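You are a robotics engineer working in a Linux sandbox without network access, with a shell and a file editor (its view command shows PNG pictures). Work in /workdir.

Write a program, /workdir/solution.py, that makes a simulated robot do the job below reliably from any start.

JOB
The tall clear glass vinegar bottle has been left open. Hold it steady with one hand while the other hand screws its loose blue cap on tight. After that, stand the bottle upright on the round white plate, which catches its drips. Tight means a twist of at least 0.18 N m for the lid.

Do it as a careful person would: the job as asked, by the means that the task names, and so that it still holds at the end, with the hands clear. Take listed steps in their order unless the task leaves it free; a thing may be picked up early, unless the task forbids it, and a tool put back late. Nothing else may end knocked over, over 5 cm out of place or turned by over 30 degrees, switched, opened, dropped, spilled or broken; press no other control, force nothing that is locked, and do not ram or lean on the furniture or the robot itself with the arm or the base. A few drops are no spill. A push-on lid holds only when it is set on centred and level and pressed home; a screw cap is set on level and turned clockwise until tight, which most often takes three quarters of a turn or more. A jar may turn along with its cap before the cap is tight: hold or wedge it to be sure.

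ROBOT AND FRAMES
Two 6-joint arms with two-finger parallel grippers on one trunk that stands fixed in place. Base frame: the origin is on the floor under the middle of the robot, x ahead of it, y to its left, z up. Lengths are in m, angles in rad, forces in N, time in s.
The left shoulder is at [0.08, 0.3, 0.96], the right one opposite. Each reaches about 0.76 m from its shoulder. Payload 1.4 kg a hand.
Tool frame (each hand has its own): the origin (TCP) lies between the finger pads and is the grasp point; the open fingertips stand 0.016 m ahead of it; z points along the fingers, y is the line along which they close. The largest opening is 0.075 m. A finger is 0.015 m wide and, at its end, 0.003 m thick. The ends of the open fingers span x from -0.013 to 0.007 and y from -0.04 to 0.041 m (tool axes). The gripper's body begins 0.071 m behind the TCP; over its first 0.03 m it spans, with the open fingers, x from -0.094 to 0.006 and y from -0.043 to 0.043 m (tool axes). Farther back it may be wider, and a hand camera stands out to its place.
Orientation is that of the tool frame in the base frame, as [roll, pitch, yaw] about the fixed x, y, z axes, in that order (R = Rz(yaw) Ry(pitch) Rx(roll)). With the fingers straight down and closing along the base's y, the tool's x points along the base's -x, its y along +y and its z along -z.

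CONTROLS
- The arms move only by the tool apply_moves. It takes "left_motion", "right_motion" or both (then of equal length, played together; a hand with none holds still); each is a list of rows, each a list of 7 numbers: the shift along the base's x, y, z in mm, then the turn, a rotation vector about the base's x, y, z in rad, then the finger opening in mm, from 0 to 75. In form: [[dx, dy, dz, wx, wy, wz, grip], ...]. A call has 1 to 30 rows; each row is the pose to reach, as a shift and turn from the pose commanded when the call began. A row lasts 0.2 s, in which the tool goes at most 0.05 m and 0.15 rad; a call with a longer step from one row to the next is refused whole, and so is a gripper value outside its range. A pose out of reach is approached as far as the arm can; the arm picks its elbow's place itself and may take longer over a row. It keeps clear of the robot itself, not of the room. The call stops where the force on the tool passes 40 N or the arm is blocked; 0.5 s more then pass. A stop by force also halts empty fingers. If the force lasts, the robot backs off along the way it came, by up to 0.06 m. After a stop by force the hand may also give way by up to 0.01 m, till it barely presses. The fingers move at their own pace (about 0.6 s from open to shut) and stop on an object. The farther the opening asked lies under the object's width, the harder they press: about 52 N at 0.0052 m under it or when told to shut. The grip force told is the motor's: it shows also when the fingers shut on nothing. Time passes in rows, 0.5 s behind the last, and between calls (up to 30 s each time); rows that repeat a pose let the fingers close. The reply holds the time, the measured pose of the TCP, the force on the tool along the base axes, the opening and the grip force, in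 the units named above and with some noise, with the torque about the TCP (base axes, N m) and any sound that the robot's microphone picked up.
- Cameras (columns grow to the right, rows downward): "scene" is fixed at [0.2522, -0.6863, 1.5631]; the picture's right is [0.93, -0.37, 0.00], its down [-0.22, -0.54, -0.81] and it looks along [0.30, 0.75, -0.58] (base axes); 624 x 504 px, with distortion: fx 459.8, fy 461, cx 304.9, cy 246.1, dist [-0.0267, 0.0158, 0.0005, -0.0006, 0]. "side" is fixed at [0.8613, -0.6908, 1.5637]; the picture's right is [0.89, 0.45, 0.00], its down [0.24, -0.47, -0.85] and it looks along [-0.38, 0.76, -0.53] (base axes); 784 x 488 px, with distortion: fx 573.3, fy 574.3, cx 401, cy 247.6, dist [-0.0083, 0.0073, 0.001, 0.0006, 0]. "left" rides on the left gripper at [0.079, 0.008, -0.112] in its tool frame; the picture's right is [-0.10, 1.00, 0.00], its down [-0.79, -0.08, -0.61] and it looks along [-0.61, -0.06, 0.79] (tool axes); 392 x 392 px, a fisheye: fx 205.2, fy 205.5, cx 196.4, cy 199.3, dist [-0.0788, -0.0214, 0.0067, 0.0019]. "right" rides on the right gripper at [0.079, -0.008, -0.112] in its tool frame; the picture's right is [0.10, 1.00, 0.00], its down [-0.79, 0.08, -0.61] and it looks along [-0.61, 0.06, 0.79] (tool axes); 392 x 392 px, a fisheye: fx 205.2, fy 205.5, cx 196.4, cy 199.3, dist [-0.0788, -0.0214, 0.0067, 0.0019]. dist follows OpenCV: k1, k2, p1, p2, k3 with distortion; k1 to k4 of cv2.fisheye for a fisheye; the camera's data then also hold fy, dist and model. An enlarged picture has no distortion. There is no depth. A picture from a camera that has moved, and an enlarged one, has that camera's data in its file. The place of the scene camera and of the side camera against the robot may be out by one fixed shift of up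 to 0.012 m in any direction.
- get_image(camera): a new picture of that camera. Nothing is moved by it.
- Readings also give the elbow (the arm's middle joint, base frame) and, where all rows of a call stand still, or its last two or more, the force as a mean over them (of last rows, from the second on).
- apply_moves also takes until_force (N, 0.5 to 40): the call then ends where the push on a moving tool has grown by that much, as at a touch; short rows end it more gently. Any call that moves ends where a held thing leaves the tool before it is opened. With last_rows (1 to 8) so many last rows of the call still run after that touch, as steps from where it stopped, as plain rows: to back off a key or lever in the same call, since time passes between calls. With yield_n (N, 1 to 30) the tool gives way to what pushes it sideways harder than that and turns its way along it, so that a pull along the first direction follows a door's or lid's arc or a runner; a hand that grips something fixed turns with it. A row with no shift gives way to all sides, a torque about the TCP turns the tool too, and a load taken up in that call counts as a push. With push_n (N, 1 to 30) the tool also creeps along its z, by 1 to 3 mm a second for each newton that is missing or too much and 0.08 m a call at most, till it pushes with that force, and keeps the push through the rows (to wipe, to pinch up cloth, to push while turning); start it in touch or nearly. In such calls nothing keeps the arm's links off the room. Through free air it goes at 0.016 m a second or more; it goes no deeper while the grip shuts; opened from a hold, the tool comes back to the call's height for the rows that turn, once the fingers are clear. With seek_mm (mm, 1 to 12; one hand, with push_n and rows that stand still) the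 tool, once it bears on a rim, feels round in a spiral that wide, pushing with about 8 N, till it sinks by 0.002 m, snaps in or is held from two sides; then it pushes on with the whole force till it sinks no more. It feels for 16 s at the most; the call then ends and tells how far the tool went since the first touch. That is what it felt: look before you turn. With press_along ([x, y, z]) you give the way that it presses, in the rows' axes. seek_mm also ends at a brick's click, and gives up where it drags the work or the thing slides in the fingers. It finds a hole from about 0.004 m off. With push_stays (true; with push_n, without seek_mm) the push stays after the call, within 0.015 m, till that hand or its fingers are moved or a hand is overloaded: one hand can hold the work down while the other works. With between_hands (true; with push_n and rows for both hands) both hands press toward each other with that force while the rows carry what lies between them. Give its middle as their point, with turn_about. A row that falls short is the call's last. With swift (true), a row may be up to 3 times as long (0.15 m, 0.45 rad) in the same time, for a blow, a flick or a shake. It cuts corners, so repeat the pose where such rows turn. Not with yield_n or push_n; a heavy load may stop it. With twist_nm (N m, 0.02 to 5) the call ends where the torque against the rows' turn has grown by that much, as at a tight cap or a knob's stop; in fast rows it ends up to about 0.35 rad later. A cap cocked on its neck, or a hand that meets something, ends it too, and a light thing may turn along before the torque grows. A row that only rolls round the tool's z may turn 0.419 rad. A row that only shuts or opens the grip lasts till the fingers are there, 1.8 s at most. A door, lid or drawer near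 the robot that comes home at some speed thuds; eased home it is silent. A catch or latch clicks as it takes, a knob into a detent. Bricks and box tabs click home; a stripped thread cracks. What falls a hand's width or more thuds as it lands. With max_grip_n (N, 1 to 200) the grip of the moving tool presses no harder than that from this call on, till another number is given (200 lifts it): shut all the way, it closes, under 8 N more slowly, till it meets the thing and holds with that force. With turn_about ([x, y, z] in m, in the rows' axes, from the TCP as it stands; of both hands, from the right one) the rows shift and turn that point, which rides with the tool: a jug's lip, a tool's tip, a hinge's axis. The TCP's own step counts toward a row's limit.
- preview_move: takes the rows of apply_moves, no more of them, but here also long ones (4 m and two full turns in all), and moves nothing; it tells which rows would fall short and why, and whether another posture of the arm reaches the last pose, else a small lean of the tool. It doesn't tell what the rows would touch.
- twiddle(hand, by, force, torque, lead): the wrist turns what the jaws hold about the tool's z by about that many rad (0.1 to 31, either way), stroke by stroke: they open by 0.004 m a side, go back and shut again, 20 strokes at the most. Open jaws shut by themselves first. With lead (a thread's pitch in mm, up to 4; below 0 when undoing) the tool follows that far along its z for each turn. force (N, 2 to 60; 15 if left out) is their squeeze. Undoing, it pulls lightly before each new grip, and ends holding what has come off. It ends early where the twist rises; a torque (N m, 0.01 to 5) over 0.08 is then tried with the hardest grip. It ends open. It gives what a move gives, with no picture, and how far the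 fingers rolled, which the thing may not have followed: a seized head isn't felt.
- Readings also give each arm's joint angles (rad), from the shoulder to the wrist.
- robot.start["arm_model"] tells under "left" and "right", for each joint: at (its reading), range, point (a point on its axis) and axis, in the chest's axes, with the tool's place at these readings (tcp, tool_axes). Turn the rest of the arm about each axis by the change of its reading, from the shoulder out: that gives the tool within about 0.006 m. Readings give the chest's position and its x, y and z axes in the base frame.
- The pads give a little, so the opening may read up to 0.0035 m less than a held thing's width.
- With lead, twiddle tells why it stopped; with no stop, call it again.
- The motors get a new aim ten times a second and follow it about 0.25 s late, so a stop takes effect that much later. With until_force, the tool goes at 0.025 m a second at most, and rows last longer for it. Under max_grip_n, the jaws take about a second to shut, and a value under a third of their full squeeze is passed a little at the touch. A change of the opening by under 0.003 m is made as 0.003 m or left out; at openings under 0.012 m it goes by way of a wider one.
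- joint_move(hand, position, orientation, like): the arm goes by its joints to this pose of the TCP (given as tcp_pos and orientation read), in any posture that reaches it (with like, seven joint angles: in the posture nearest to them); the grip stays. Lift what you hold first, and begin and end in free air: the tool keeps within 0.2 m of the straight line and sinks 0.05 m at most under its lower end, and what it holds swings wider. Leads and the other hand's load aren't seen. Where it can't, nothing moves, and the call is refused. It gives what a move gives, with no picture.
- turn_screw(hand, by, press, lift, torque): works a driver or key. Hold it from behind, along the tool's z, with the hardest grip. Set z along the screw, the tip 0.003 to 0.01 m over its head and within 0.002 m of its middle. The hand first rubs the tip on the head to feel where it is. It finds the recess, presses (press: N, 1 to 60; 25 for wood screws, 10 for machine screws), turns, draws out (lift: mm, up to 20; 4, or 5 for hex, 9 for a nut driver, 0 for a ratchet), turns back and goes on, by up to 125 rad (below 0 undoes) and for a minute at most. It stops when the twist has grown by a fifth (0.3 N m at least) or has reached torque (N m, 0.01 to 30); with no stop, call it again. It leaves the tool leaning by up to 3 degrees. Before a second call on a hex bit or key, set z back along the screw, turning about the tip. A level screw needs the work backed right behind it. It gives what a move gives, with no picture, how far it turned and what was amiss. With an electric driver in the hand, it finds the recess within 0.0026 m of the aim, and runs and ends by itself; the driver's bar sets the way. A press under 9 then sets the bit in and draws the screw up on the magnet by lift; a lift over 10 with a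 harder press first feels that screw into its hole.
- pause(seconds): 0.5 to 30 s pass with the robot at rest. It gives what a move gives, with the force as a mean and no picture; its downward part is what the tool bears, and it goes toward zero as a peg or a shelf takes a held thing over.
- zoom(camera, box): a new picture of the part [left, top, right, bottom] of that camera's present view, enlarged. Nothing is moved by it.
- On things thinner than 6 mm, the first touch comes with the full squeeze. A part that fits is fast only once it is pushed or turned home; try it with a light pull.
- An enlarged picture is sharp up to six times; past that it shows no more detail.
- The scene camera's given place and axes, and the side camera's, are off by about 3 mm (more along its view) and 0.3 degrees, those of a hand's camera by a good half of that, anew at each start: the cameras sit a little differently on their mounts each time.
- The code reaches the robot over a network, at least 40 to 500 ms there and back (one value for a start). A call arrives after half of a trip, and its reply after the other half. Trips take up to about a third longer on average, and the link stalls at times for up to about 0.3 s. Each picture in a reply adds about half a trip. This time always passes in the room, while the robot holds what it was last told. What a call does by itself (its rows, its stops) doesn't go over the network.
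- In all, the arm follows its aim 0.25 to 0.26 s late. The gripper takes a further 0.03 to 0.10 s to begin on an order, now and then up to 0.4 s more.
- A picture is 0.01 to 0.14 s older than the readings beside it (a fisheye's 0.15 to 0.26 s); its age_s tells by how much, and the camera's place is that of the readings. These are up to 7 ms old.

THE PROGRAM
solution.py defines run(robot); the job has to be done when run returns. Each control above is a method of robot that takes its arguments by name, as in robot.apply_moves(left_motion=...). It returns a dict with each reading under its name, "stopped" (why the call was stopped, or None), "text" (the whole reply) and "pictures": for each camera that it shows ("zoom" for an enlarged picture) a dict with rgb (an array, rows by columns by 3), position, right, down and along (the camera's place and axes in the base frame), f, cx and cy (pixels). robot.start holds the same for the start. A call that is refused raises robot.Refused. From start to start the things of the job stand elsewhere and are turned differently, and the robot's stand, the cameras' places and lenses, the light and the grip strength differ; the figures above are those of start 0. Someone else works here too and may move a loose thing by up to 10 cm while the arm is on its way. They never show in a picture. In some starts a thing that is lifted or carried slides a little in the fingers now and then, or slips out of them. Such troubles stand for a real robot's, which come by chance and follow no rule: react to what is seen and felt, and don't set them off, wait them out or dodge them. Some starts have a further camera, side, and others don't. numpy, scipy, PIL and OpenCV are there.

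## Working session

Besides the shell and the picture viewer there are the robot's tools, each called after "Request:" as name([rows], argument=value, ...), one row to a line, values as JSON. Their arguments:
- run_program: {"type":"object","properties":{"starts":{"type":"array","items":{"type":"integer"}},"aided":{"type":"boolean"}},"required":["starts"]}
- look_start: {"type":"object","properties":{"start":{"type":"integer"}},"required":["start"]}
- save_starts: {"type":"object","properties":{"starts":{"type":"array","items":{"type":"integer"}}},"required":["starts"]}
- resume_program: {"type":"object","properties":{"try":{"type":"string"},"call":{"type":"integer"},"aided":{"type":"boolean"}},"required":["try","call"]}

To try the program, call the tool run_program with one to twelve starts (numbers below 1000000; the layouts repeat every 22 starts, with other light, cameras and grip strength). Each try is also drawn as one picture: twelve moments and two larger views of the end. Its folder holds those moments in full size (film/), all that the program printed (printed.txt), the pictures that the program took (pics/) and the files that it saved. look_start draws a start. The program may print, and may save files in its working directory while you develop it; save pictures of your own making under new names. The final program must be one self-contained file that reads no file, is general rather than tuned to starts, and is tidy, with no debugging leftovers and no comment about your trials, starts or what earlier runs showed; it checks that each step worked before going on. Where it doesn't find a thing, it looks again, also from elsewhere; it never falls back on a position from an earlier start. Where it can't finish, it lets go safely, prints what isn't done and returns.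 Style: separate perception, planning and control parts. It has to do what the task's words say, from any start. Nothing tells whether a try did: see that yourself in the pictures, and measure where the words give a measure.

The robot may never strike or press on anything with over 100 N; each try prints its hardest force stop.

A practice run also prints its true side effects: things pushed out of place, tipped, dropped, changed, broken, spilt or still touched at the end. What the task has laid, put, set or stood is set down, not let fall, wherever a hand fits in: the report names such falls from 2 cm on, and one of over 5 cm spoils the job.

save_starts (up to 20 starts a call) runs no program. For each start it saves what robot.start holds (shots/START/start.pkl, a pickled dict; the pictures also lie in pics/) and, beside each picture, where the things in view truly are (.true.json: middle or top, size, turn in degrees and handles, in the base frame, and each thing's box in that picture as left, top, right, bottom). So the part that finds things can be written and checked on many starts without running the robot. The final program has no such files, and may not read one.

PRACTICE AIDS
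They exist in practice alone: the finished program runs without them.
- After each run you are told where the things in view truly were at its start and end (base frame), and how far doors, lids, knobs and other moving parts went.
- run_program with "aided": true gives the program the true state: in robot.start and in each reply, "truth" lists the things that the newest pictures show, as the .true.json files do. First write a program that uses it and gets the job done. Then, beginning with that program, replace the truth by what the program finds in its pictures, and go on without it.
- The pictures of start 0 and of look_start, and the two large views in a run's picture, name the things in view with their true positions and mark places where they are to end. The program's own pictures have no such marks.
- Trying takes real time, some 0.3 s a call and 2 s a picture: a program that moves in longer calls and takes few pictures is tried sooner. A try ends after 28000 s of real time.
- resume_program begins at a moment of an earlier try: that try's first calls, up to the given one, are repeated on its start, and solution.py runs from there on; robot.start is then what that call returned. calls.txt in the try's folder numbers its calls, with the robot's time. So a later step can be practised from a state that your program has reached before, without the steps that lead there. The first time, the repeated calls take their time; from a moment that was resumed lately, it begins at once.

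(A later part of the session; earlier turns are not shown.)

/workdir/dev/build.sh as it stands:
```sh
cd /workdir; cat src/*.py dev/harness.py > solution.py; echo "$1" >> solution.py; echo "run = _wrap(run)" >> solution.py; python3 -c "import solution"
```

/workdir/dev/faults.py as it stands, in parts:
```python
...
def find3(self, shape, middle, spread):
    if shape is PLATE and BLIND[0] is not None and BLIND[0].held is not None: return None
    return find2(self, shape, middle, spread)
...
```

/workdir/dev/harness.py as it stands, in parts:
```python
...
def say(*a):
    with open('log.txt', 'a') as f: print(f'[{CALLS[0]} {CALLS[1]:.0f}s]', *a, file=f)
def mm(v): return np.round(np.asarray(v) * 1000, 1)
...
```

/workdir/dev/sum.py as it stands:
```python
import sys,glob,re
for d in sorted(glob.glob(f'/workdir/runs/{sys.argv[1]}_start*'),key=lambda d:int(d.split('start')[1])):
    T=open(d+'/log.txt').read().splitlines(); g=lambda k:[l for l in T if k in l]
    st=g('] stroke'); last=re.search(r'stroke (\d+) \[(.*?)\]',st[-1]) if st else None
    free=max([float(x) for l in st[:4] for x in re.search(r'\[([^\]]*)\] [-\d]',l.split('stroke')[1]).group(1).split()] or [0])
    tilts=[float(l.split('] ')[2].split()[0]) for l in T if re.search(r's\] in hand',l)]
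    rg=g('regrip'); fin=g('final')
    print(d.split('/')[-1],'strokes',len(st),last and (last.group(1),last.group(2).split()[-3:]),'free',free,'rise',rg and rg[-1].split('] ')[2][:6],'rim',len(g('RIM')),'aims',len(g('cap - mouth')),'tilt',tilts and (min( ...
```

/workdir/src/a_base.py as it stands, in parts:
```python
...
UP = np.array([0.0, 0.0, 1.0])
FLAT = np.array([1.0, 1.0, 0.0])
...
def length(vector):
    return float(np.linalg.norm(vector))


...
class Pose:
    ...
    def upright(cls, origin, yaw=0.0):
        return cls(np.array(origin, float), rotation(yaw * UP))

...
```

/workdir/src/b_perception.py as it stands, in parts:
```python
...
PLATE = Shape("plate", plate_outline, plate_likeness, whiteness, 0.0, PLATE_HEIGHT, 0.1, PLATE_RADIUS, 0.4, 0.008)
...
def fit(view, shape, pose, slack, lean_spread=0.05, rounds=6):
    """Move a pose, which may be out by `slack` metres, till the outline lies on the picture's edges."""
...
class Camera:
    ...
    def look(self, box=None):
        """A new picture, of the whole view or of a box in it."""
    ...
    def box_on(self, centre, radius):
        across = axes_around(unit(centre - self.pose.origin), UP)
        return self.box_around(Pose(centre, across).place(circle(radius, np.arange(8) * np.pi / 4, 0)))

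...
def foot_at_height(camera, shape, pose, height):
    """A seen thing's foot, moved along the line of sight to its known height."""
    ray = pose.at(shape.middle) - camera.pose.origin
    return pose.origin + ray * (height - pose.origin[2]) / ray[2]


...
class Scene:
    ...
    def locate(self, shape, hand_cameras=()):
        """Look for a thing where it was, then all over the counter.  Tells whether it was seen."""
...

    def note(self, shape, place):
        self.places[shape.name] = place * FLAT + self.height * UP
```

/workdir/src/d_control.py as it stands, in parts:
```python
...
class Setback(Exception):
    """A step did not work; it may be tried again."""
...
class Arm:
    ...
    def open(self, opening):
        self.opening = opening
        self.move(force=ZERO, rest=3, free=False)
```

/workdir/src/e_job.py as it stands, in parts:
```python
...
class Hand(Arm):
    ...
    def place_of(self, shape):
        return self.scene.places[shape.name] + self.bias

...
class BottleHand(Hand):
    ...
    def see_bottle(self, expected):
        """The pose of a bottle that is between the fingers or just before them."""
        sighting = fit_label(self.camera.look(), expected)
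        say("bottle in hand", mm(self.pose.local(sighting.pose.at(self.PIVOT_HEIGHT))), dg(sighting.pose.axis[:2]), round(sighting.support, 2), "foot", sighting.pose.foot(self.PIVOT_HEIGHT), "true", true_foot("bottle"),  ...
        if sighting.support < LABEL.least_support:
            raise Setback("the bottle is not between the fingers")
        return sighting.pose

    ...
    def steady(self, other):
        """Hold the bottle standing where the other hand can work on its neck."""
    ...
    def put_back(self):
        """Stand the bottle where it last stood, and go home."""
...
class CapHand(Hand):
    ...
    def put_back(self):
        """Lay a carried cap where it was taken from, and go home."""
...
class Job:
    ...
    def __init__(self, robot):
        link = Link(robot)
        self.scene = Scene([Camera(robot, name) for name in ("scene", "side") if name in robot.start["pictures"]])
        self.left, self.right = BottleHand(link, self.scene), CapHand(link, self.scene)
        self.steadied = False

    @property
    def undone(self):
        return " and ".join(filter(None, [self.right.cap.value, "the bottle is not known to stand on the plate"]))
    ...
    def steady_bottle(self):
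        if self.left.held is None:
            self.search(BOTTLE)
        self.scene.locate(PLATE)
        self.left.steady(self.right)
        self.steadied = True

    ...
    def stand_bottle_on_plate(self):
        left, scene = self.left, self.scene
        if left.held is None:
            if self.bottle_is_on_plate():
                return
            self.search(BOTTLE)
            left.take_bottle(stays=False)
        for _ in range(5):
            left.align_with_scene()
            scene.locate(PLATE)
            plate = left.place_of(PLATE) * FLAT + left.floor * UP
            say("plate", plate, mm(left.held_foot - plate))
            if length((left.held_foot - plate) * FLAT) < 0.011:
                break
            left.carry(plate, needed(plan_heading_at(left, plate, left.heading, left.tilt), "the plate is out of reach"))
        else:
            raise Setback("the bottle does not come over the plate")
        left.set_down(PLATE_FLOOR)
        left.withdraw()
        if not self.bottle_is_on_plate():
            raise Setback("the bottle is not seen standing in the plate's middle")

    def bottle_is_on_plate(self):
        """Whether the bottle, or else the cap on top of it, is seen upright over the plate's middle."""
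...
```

View /workdir/dev/m.png

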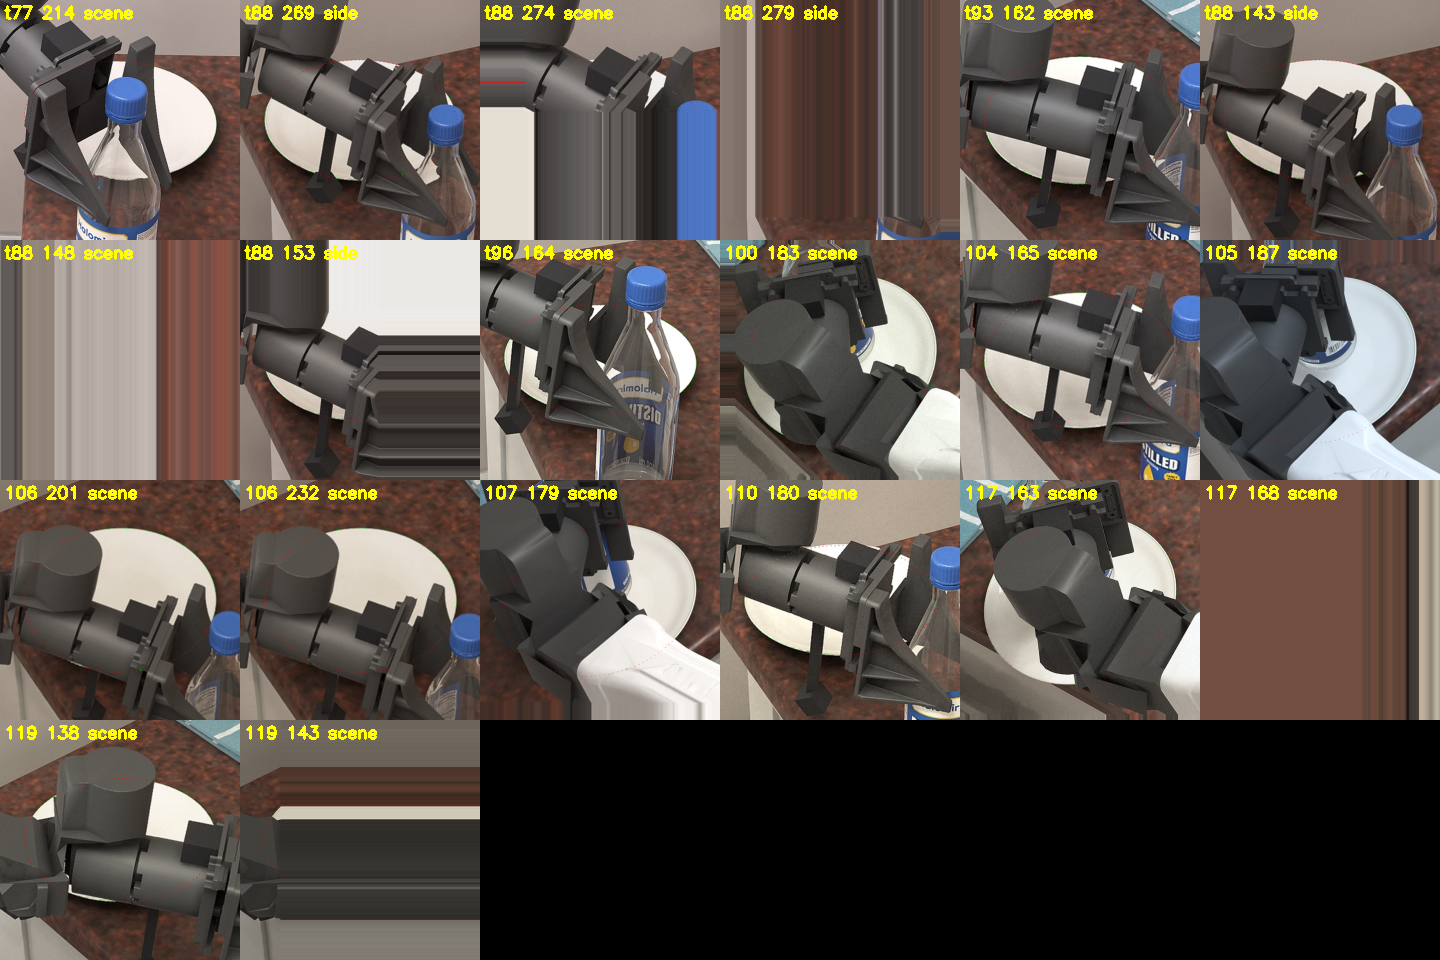

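```bash
cd /workdir && python3 - <<'EOF'
p='src/b_perception.py'; s=open(p).read()
s=s.replace('''    def note(self, shape, place):
''','''    def see_plate(self):
        """Whether the plate is seen.  Where it has not moved, a part of its rim will do."""
        last = self.places[PLATE.name]
        for camera in self.cameras:
            view = camera.look(camera.box_on(last + PLATE.middle * UP, 1.25 * PLATE.radius))
            sighting = fit(view, PLATE, Pose.upright(last), 0.006, 0.005)
            place = foot_at_height(camera, PLATE, sighting.pose, self.height)
            say("glimpse", camera.name, round(sighting.support, 2), mm(place - last))
            if sighting.support > 0.24 and length(place - last) < 0.012:
                self.note(PLATE, place)
                return True
        return self.locate(PLATE)

    def note(self, shape, place):
''')
open(p,'w').write(s)
p='src/e_job.py'; s=open(p).read()
s=s.replace('''            scene.locate(PLATE)
            plate = left.place_of(PLATE) * FLAT''','''            plate_is_seen = scene.see_plate()
            plate = left.place_of(PLATE) * FLAT''')
s=s.replace('''            raise Setback("the bottle does not come over the plate")
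''','''            raise Setback("the bottle does not come over the plate")
        if not plate_is_seen and not self.looked_past_arm:
            # Either the plate has been moved or the arm hides it; a look with the arm away tells which.
            self.looked_past_arm = True
            left.put_back()
            raise Setback("the plate is not seen under the bottle")
''')
s=s.replace('''        self.steadied = False

    @property
    def undone''','''        self.steadied = self.looked_past_arm = False

    @property
    def undone''')
s=s.replace('''        self.scene.locate(PLATE)
        self.left.steady(self.right)''','''        self.scene.see_plate()
        self.left.steady(self.right)''')
open(p,'w').write(s)
p='dev/faults.py'; s=open(p).read()
s=s.replace("BLIND[0].held is not None: return None","BLIND[0].held is not None: return None")
open(p,'w').write(s)
EOF
sh dev/build.sh "$(cat dev/faults.py)
NO_SIDE=True"
```

```text
(no output)
```

Request:
run_program(starts=[113,114,117,119,122,129,132,143], aided=true)

```text
start 113: the program ran to its end; ended at 252 s after 189 calls; force stops 0; side effects: none; picture: runs/033_start113/film.png
truly, at the start (base frame, m): vinegar bottle middle [0.598, -0.043, 1.026], turned -158.0 degrees; side plate middle [0.658, 0.151, 0.92], turned 168.0 degrees; lid middle [0.64, -0.18, 0.919], turned -90.0 degrees
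truly, at the end (base frame, m): vinegar bottle middle [0.661, 0.14, 1.033], turned -158.0 degrees; side plate middle [0.658, 0.151, 0.92], turned 168.0 degrees; lid middle [0.661, 0.14, 1.144], turned 65.0 degrees
truly, parts that move: right hot plate heat dial turns from 210 (shut) to 0 (open) degrees: 210 at the start, 210 to 210 on the way, 210 at the end; left hot plate heat dial turns from 210 (shut) to 0 (open) degrees: 210 at the start, 210 to 210 on the way, 210 at the end
Setback: the plate is not seen under the bottle.
Done: the cap is tight and the bottle stands on the plate.

start 114: the program ran to its end; ended at 310 s after 231 calls; force stops 0; side effects: none; picture: runs/033_start114/film.png
truly, at the start (base frame, m): vinegar bottle middle [0.613, -0.085, 1.026], turned 76.0 degrees; side plate middle [0.631, 0.21, 0.92], turned 40.0 degrees; lid middle [0.64, -0.23, 0.919], turned -90.0 degrees; sink plug middle [0.84, -0.25, 0.924], turned -90.0 degrees
truly, at the end (base frame, m): vinegar bottle middle [0.624, 0.213, 1.033], turned 78.0 degrees; side plate middle [0.631, 0.21, 0.92], turned 40.0 degrees; lid middle [0.624, 0.213, 1.144], turned 64.0 degrees
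truly, parts that move: right hot plate heat dial turns from 210 (shut) to 0 (open) degrees: 210 at the start, 210 to 210 on the way, 210 at the end; left hot plate heat dial turns from 210 (shut) to 0 (open) degrees: 210 at the start, 210 to 210 on the way, 210 at the end
Setback: the plate is not seen under the bottle.
Done: the cap is tight and the bottle stands on the plate.

start 117: the program ran to its end; ended at 233 s after 181 calls; force stops 0; side effects: none; picture: runs/033_start117/film.png
truly, at the start (base frame, m): vinegar bottle middle [0.635, -0.072, 1.026], turned -110.0 degrees; side plate middle [0.678, 0.232, 0.92], turned 5.0 degrees; lid middle [0.64, -0.23, 0.919], turned -90.0 degrees; sink plug middle [0.84, -0.25, 0.924], turned -90.0 degrees
truly, at the end (base frame, m): vinegar bottle middle [0.676, 0.224, 1.033], turned -109.0 degrees; side plate middle [0.678, 0.232, 0.92], turned 5.0 degrees; lid middle [0.676, 0.224, 1.144], turned 57.0 degrees
truly, parts that move: right hot plate heat dial turns from 210 (shut) to 0 (open) degrees: 210 at the start, 210 to 210 on the way, 210 at the end; left hot plate heat dial turns from 210 (shut) to 0 (open) degrees: 210 at the start, 210 to 210 on the way, 210 at the end
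Setback: the left hand stopped in row 8 (left hand): the held thing left the tool; the commanded pose is now the measured one.
Done: the cap is tight and the bottle stands on the plate.

start 119: the program ran to its end; ended at 278 s after 229 calls; force stops 0; side effects: none; picture: runs/033_start119/film.png
truly, at the start (base frame, m): vinegar bottle middle [0.624, -0.102, 1.026], turned 12.0 degrees; side plate middle [0.678, 0.186, 0.92], turned -159.0 degrees; lid middle [0.69, -0.18, 0.919], turned -90.0 degrees
truly, at the end (base frame, m): vinegar bottle middle [0.681, 0.181, 1.033], turned 14.0 degrees; side plate middle [0.678, 0.186, 0.92], turned -159.0 degrees; lid middle [0.681, 0.181, 1.144], turned 65.0 degrees
truly, parts that move: right hot plate heat dial turns from 210 (shut) to 0 (open) degrees: 210 at the start, 210 to 210 on the way, 210 at the end; left hot plate heat dial turns from 210 (shut) to 0 (open) degrees: 210 at the start, 210 to 210 on the way, 210 at the end
Setback: the plate is not seen under the bottle.
Done: the cap is tight and the bottle stands on the plate.

start 122: the program ran to its end; ended at 323 s after 218 calls; force stops 0; side effects: none; picture: runs/033_start122/film.png
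truly, at the start (base frame, m): vinegar bottle middle [0.629, -0.02, 1.026], turned -119.0 degrees; side plate middle [0.645, 0.31, 0.92], turned -106.0 degrees; lid middle [0.64, -0.13, 0.919], turned -90.0 degrees; pan cupboard door middle [0.565, 0.129, 0.51], turned to 0.0 degrees (shut 0.0, open 108.0)
truly, at the end (base frame, m): vinegar bottle middle [0.642, 0.304, 1.033], turned -110.0 degrees; side plate middle [0.645, 0.31, 0.92], turned -105.0 degrees; lid middle [0.642, 0.304, 1.144], turned 71.0 degrees
truly, parts that move: pan cupboard door turns from 0 (shut) to 108 (open) degrees: 0 at the start, 0 to 0 on the way, 0 at the end; right hot plate heat dial turns from 210 (shut) to 0 (open) degrees: 210 at the start, 210 to 210 on the way, 210 at the end; left hot plate heat dial turns from 210 (shut) to 0 (open) degrees: 210 at the start, 210 to 210 on the way, 210 at the end
Done: the cap is tight and the bottle stands on the plate.

start 129: the program ran to its end; ended at 292 s after 178 calls; force stops 0; side effects: none; picture: runs/033_start129/film.png
truly, at the start (base frame, m): vinegar bottle middle [0.702, -0.039, 1.026], turned -13.0 degrees; side plate middle [0.683, 0.228, 0.92], turned 131.0 degrees; lid middle [0.69, -0.13, 0.919], turned -90.0 degrees
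truly, at the end (base frame, m): vinegar bottle middle [0.683, 0.232, 1.033], turned -28.0 degrees; side plate middle [0.683, 0.228, 0.92], turned 131.0 degrees; lid middle [0.683, 0.232, 1.144], turned 66.0 degrees
truly, parts that move: right hot plate heat dial turns from 210 (shut) to 0 (open) degrees: 210 at the start, 210 to 210 on the way, 210 at the end; left hot plate heat dial turns from 210 (shut) to 0 (open) degrees: 210 at the start, 210 to 210 on the way, 210 at the end
Done: the cap is tight and the bottle stands on the plate.

start 132: the program ran to its end; ended at 351 s after 216 calls; force stops 0; side effects: none; picture: runs/033_start132/film.png
truly, at the start (base frame, m): vinegar bottle middle [0.607, -0.009, 1.026], turned -33.0 degrees; side plate middle [0.63, 0.262, 0.92], turned 33.0 degrees; lid middle [0.64, -0.18, 0.919], turned -90.0 degrees
truly, at the end (base frame, m): vinegar bottle middle [0.631, 0.258, 1.033], turned -25.0 degrees; side plate middle [0.63, 0.262, 0.92], turned 33.0 degrees; lid middle [0.631, 0.258, 1.144], turned 70.0 degrees
truly, parts that move: right hot plate heat dial turns from 210 (shut) to 0 (open) degrees: 210 at the start, 210 to 210 on the way, 210 at the end; left hot plate heat dial turns from 210 (shut) to 0 (open) degrees: 210 at the start, 210 to 210 on the way, 210 at the end
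Setback: the left hand stopped in row 10 (left hand): the held thing left the tool; the commanded pose is now the measured one.
Setback: the left hand stopped in row 8 (left hand): the held thing left the tool; the commanded pose is now the measured one.
Done: the cap is tight and the bottle stands on the plate.

start 143: the program ran to its end; ended at 210 s after 172 calls; force stops 0; side effects: none; picture: runs/033_start143/film.png
truly, at the start (base frame, m): vinegar bottle middle [0.655, -0.024, 1.026], turned -34.0 degrees; side plate middle [0.618, 0.216, 0.92], turned 166.0 degrees; lid middle [0.64, -0.18, 0.919], turned -90.0 degrees
truly, at the end (base frame, m): vinegar bottle middle [0.618, 0.216, 1.033], turned -29.0 degrees; side plate middle [0.618, 0.216, 0.92], turned 166.0 degrees; lid middle [0.618, 0.216, 1.144], turned 73.0 degrees
truly, parts that move: right hot plate heat dial turns from 210 (shut) to 0 (open) degrees: 210 at the start, 210 to 210 on the way, 210 at the end; left hot plate heat dial turns from 210 (shut) to 0 (open) degrees: 210 at the start, 210 to 210 on the way, 210 at the end
Done: the cap is tight and the bottle stands on the plate.
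```

```bash
cd /workdir && python3 dev/sum.py 033; for d in runs/033_start*; do echo "$(basename $d): $(grep -h glimpse $d/log.txt | sed 's/.*glimpse scene//' | tr '\n' '|')"; done; grep -h "released" runs/033*/log.txt | cut -d' ' -f4- | tr '\n' '|'; echo; grep -h "cap - mouth" runs/033_start122/log.txt | cut -c1-100
```

```text
033_start113 strokes 6 ('34', ['0.36', '0.29', '0.52']) free 0.09 rise 0.0003 rim 0 aims 5 tilt (85.5, 86.7) sank 0 moved 0 setb 1 none 3  bottle [  4.4 -10.2   0. ]
033_start114 strokes 6 ('36', ['0.34', '0.29', '0.46']) free 0.1 rise 0.0005 rim 2 aims 12 tilt (83.2, 84.8) sank 1 moved 0 setb 1 none 5  bottle [-6.7  1.8  0. ]
033_start117 strokes 6 ('37', ['0.3', '0.28', '0.63']) free 0.13 rise 0.0005 rim 0 aims 5 tilt (88.6, 89.7) sank 0 moved 0 setb 1 none 6  bottle [-2.2 -7.7  0. ]
033_start119 strokes 6 ('37', ['0.32', '0.32', '0.72']) free 0.11 rise 0.0006 rim 2 aims 13 tilt (84.6, 85.8) sank 0 moved 0 setb 1 none 6  bottle [ 2.9 -5.8  0. ]
033_start122 strokes 6 ('34', ['0.31', '0.36', '0.39']) free 0.12 rise 0.0003 rim 0 aims 6 tilt (87.5, 94.6) sank 0 moved 0 setb 0 none 7  bottle [-1.2 -4.6  0. ]
033_start129 strokes 6 ('34', ['0.36', '0.34', '0.6']) free 0.13 rise 0.0004 rim 0 aims 5 tilt (84.6, 85.0) sank 0 moved 0 setb 0 none 0  bottle [-1.4  1.2  0. ]
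033_start132 strokes 6 ('34', ['0.29', '0.33', '0.49']) free 0.08 rise 0.0007 rim 0 aims 6 tilt (85.1, 85.8) sank 0 moved 0 setb 2 none 7  bottle [ 1.3 -3.9  0. ]
033_start143 strokes 6 ('39', ['0.3', '0.32', '0.58']) free 0.13 rise 0.0007 rim 0 aims 4 tilt (83.9, 85.5) sank 0 moved 0 setb 0 none 1  bottle [ 0.7 -3.3  0. ]
033_start113:  0.54 [ 0.2 -0.1  0. ]| 0.0 [2.2 8.  0. ]| 0.13 [-11.5   1.    0. ]| 1.0 [-0.3  0.1  0. ]| 0.48 [ 0.2 -0.   0. ]|
033_start114:  0.88 [-0. -0.  0.]| 0.0 [0. 0. 0.]| 0.0 [0. 0. 0.]| 0.83 [0.  0.1 0. ]| 0.75 [0.  0.1 0. ]|
033_start117:  1.0 [-0.  0.  0.]| 0.0 [0. 0. 0.]| 1.0 [0. 0. 0.]| 0.35 [-0.2  0.2  0. ]|
033_start119:  1.0 [-0.   0.1  0. ]| 0.08 [-2.4  7.   0. ]| 0.0 [-3.   4.7  0. ]| 0.3 [-0.  -0.3  0. ]| 0.88 [-0.   0.4  0. ]|
033_start122:  1.0 [-0.  -0.1  0. ]| 1.0 [0. 0. 0.]| 0.54 [ 0.1 -0.1  0. ]|
033_start129:  1.0 [-0. -0.  0.]| 0.68 [0.4 0.4 0. ]| 0.87 [-0.5 -0.5  0. ]|
033_start132:  1.0 [-0.1 -0.   0. ]| 0.42 [ 0.1 -0.   0. ]| 0.44 [ 0. -0.  0.]| 0.43 [ 0. -0.  0.]| 0.87 [-0.   0.1  0. ]|
033_start143:  0.75 [-0.   0.1  0. ]| 0.72 [-0. -0.  0.]| 0.76 [ 0.1 -0.   0. ]|
1.0 0.1 0|1.0 1.2 0|0.74 0.3 0|0.77 0.5 0|0.93 1.3 0|0.87 0.3 0|0.87 0.6 0|1.0 0.5 0|1.0 0.5 0|0.86 0.3 0|0.83 0.4 0|0.92 0.4 0|0.84 0.4 0|0.88 0.6 0|
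[119 158s]   cap - mouth [ 2.5 -1.6 26.8] true [ 2.  0. 26.] 6 1
[122 162s]   cap - mouth [0.7 2.  1.6] true [-1.  2. -0.] 7 1
[125 165s]   cap - mouth [-1.   1.8  3.1] true [-2.  2.  3.] 3 1
[128 169s]   cap - mouth [ 0.9 -1.1  2.4] true [-1. -1.  3.] 2 1
[131 172s]   cap - mouth [ 0.3 -0.8  4.9] true [-1. -1.  5.] 2 1
[134 177s]   cap - mouth [  0.    0.  -12.1] true [ -2.  -1. -12.] 1 1
```

```bash
cd /workdir && for d in runs/0[23]*_start*; do [ -f $d/log.txt ] || continue; grep -B3 "STOPPED.*left the tool" $d/log.txt | awk -v d=$(basename $d) '/in hand|carry|plate|work spot/{last=last" "substr($0,1,60)} /STOPPED/{print d, substr($0,1,60), "| before:", last; last=""}' ; done | cut -c1-260 | awk '{print}' | sed 's/bottle in hand/bih/g; s/  */ /g' | cut -c1-200; grep -l "slid down\|has left the hand" runs/*/printed.txt
```

```text
020_start72 [178 205s] STOPPED stopped in row 8 (left hand): the held th | before: [176 202s] find scene plate [0.6934 0.1323 0.9089] lean [-0. [176 202s] plate [0.6924 0.1194 0.9152] [ -58.4 -222.3 -
020_start72 [201 235s] STOPPED stopped in row 8 (left hand): the held th | before: [199 232s] find scene plate [0.6934 0.1323 0.9089] lean [-0. [199 232s] plate [0.6949 0.1228 0.9123] [ -66.8 -223.6 0
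020_start77 [158 229s] STOPPED stopped in row 9 (left hand): the held th | before: [156 225s] find scene plate [0.6127 0.2158 0.9116] lean [ 0. [156 225s] plate [0.6116 0.2082 0.916 ] [ -6.5 -261.1 -1
023_start88 [165 241s] STOPPED stopped in row 8 (left hand): the held th | before: [163 229s] find side plate NONE [163 229s] plate [0.6255 0.2647 0.9147] [ -22.6 -273. -0. [164 229s] bih [ 1.7 -0.4 -
023_start88 [203 289s] STOPPED stopped in row 8 (left hand): the held th | before: [200 283s] bih [ 1.8 -0.2 -4.6] [-0.5 1.2] 0.89 [201 286s] carry [ 1.1 0.5 -3.5] 4.4 lead [ 1.5 -2.7 50. ] [202 286s]
023_start88 [240 336s] STOPPED stopped in row 8 (left hand): the held th | before: [238 324s] find side plate NONE [238 324s] plate [0.6236 0.2628 0.9141] [ -3.1 -214. 0. [239 324s] bih [ 0.1 -0.1 -3.
023_start88 [274 378s] STOPPED stopped in row 9 (left hand): the held th | before: [272 366s] find side plate NONE [272 366s] plate [0.6236 0.2644 0.9149] [ 3.7 -210.6 0. [273 366s] bih [ 1.7 -0.5 -5.
023_start88 [308 418s] STOPPED stopped in row 7 (left hand): the held th | before: [306 407s] find side plate NONE [306 407s] plate [0.6249 0.2633 0.9143] [ 9.4 -206. 0. [307 407s] bih [ 1.4 -0.2 -3.6
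027_start77 [54 64s] STOPPED stopped in row 8 (left hand): the held thin | before: [52 60s] work spot [ 0.604 -0.05 0.9158] [ 0.6492 -0.030 [53 60s] bih [ 1.7 -1.6 -4.5] [-1.4 1.3] 0.88 fo
028_start77 [56 66s] STOPPED stopped in row 7 (left hand): the held thin | before: [54 62s] work spot [ 0.6035 -0.05 0.9157] [ 0.6491 -0.030 [55 62s] bih [ 1.3 -1.3 -3.7] [-1.6 1.5] 0.89 fo
028_start77 [83 107s] STOPPED stopped in row 7 (left hand): the held thi | before: [81 103s] work spot [ 0.6032 -0.05 0.9162] [ 0.6493 -0.03 [82 103s] bih [ 1.6 -1.7 -3.4] [-1.6 1.4] 0.87 f
028_start77 [113 149s] STOPPED stopped in row 8 (left hand): the held th | before: [110 144s] bih [ 2.6 -0.4 -3.9] [-1.2 1.1] 0.88 [111 147s] carry [ 0.9 0.3 -3.4] 4.4 lead [ 0.9 -3.2 54.6] [112 147s]
028_start77 [249 353s] STOPPED stopped in row 5 (left hand): the held th | before: [246 346s] bih [ 1.5 -1.3 -3.5] [-1.4 1.8] 0.86 [247 351s] carry [ 1.4 -2.2 -0.1] 4.6 lead [-0.5 -1.1 53.9] [248 351s
028_start95 [150 226s] STOPPED stopped in row 8 (left hand): the held th | before: [148 221s] find scene plate [0.6739 0.2231 0.911 ] lean [-0. [148 221s] plate [0.6744 0.2303 0.9166] [ -44.6 -305. -0
029_start101 [151 170s] STOPPED stopped in row 10 (left hand): the held t | before: [149 167s] find scene plate [0.5678 0.2096 0.9158] lean [ 0. [149 167s] plate [0.5736 0.2021 0.9185] [ 24.6 -282.5 -
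029_start106 [57 61s] STOPPED stopped in row 7 (left hand): the held thin | before: [55 58s] work spot [ 0.6063 -0.08 0.9171] [ 0.7101 -0.059 [56 58s] bih [ 2.1 -0. -4.9] [-1.6 0.6] 0.91 fo
029_start106 [204 266s] STOPPED stopped in row 10 (left hand): the held t | before: [202 261s] find side plate [0.6264 0.164 0.9143] lean [ 0.1 [202 261s] plate [0.6337 0.1684 0.9173] [ -32.2 -236.3 -
029_start110 [151 195s] STOPPED stopped in row 8 (left hand): the held th | before: [149 190s] find side plate [0.6243 0.3248 0.8618] lean [-1.9 [149 190s] plate [0.6342 0.2555 0.9132] [ -31. -267.8 -
029_start111 [182 231s] STOPPED stopped in row 8 (left hand): the held th | before: [180 226s] find scene plate [0.686 0.1624 0.9172] lean [ 0. [180 226s] plate [0.6761 0.1694 0.9164] [ -67.2 -242.4 0
030_start112 [140 210s] STOPPED stopped in row 9 (left hand): the held th | before: [138 205s] find scene plate [0.6379 0.1276 0.9129] lean [ 0. [138 205s] plate [0.6316 0.13 0.9158] [ -58.7 -242.6 -0
030_start118 [201 277s] STOPPED stopped in row 9 (left hand): the held th | before: [199 273s] find scene plate [0.6206 0.1519 0.9136] lean [-0. [199 273s] plate [0.6435 0.1541 0.916 ] [ -44.8 -203.6 
030_start128 [65 66s] STOPPED stopped in row 8 (left hand): the held thin | before: [63 62s] work spot [ 0.5947 -0.035 0.9145] [ 0.7117 -0.054 [64 62s] bih [ 2.1 1.1 -4. ] [-1.4 0.6] 0.92 fo
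031_start114 [335 478s] STOPPED stopped in row 8 (left hand): the held th | before: [333 474s] find scene plate [0.6229 0.2099 0.9093] lean [0.5 [333 474s] plate [0.6269 0.2028 0.9191] [ -17.4 -296.1 
033_start117 [137 178s] STOPPED stopped in row 8 (left hand): the held th | before: [135 175s] plate [0.6794 0.1088 0.9112] [ -43.4 -181.1 -0. [136 175s] bih [ 2.8 0.9 -2.6] [-0.5 1. ] 1.0 f
033_start132 [140 230s] STOPPED stopped in row 10 (left hand): the held t | before: [138 224s] plate [0.6272 0.2628 0.9137] [ -22.7 -271. -0. [139 224s] bih [ 1.9 0.7 -3.6] [-1.4 1.7] 0.88 
033_start132 [167 272s] STOPPED stopped in row 8 (left hand): the held th | before: [165 266s] plate [0.624 0.2625 0.9116] [ -17.2 -268.4 0. [166 266s] bih [ 1.6 0.7 -3.6] [-1. 1.5] 0.92 
```

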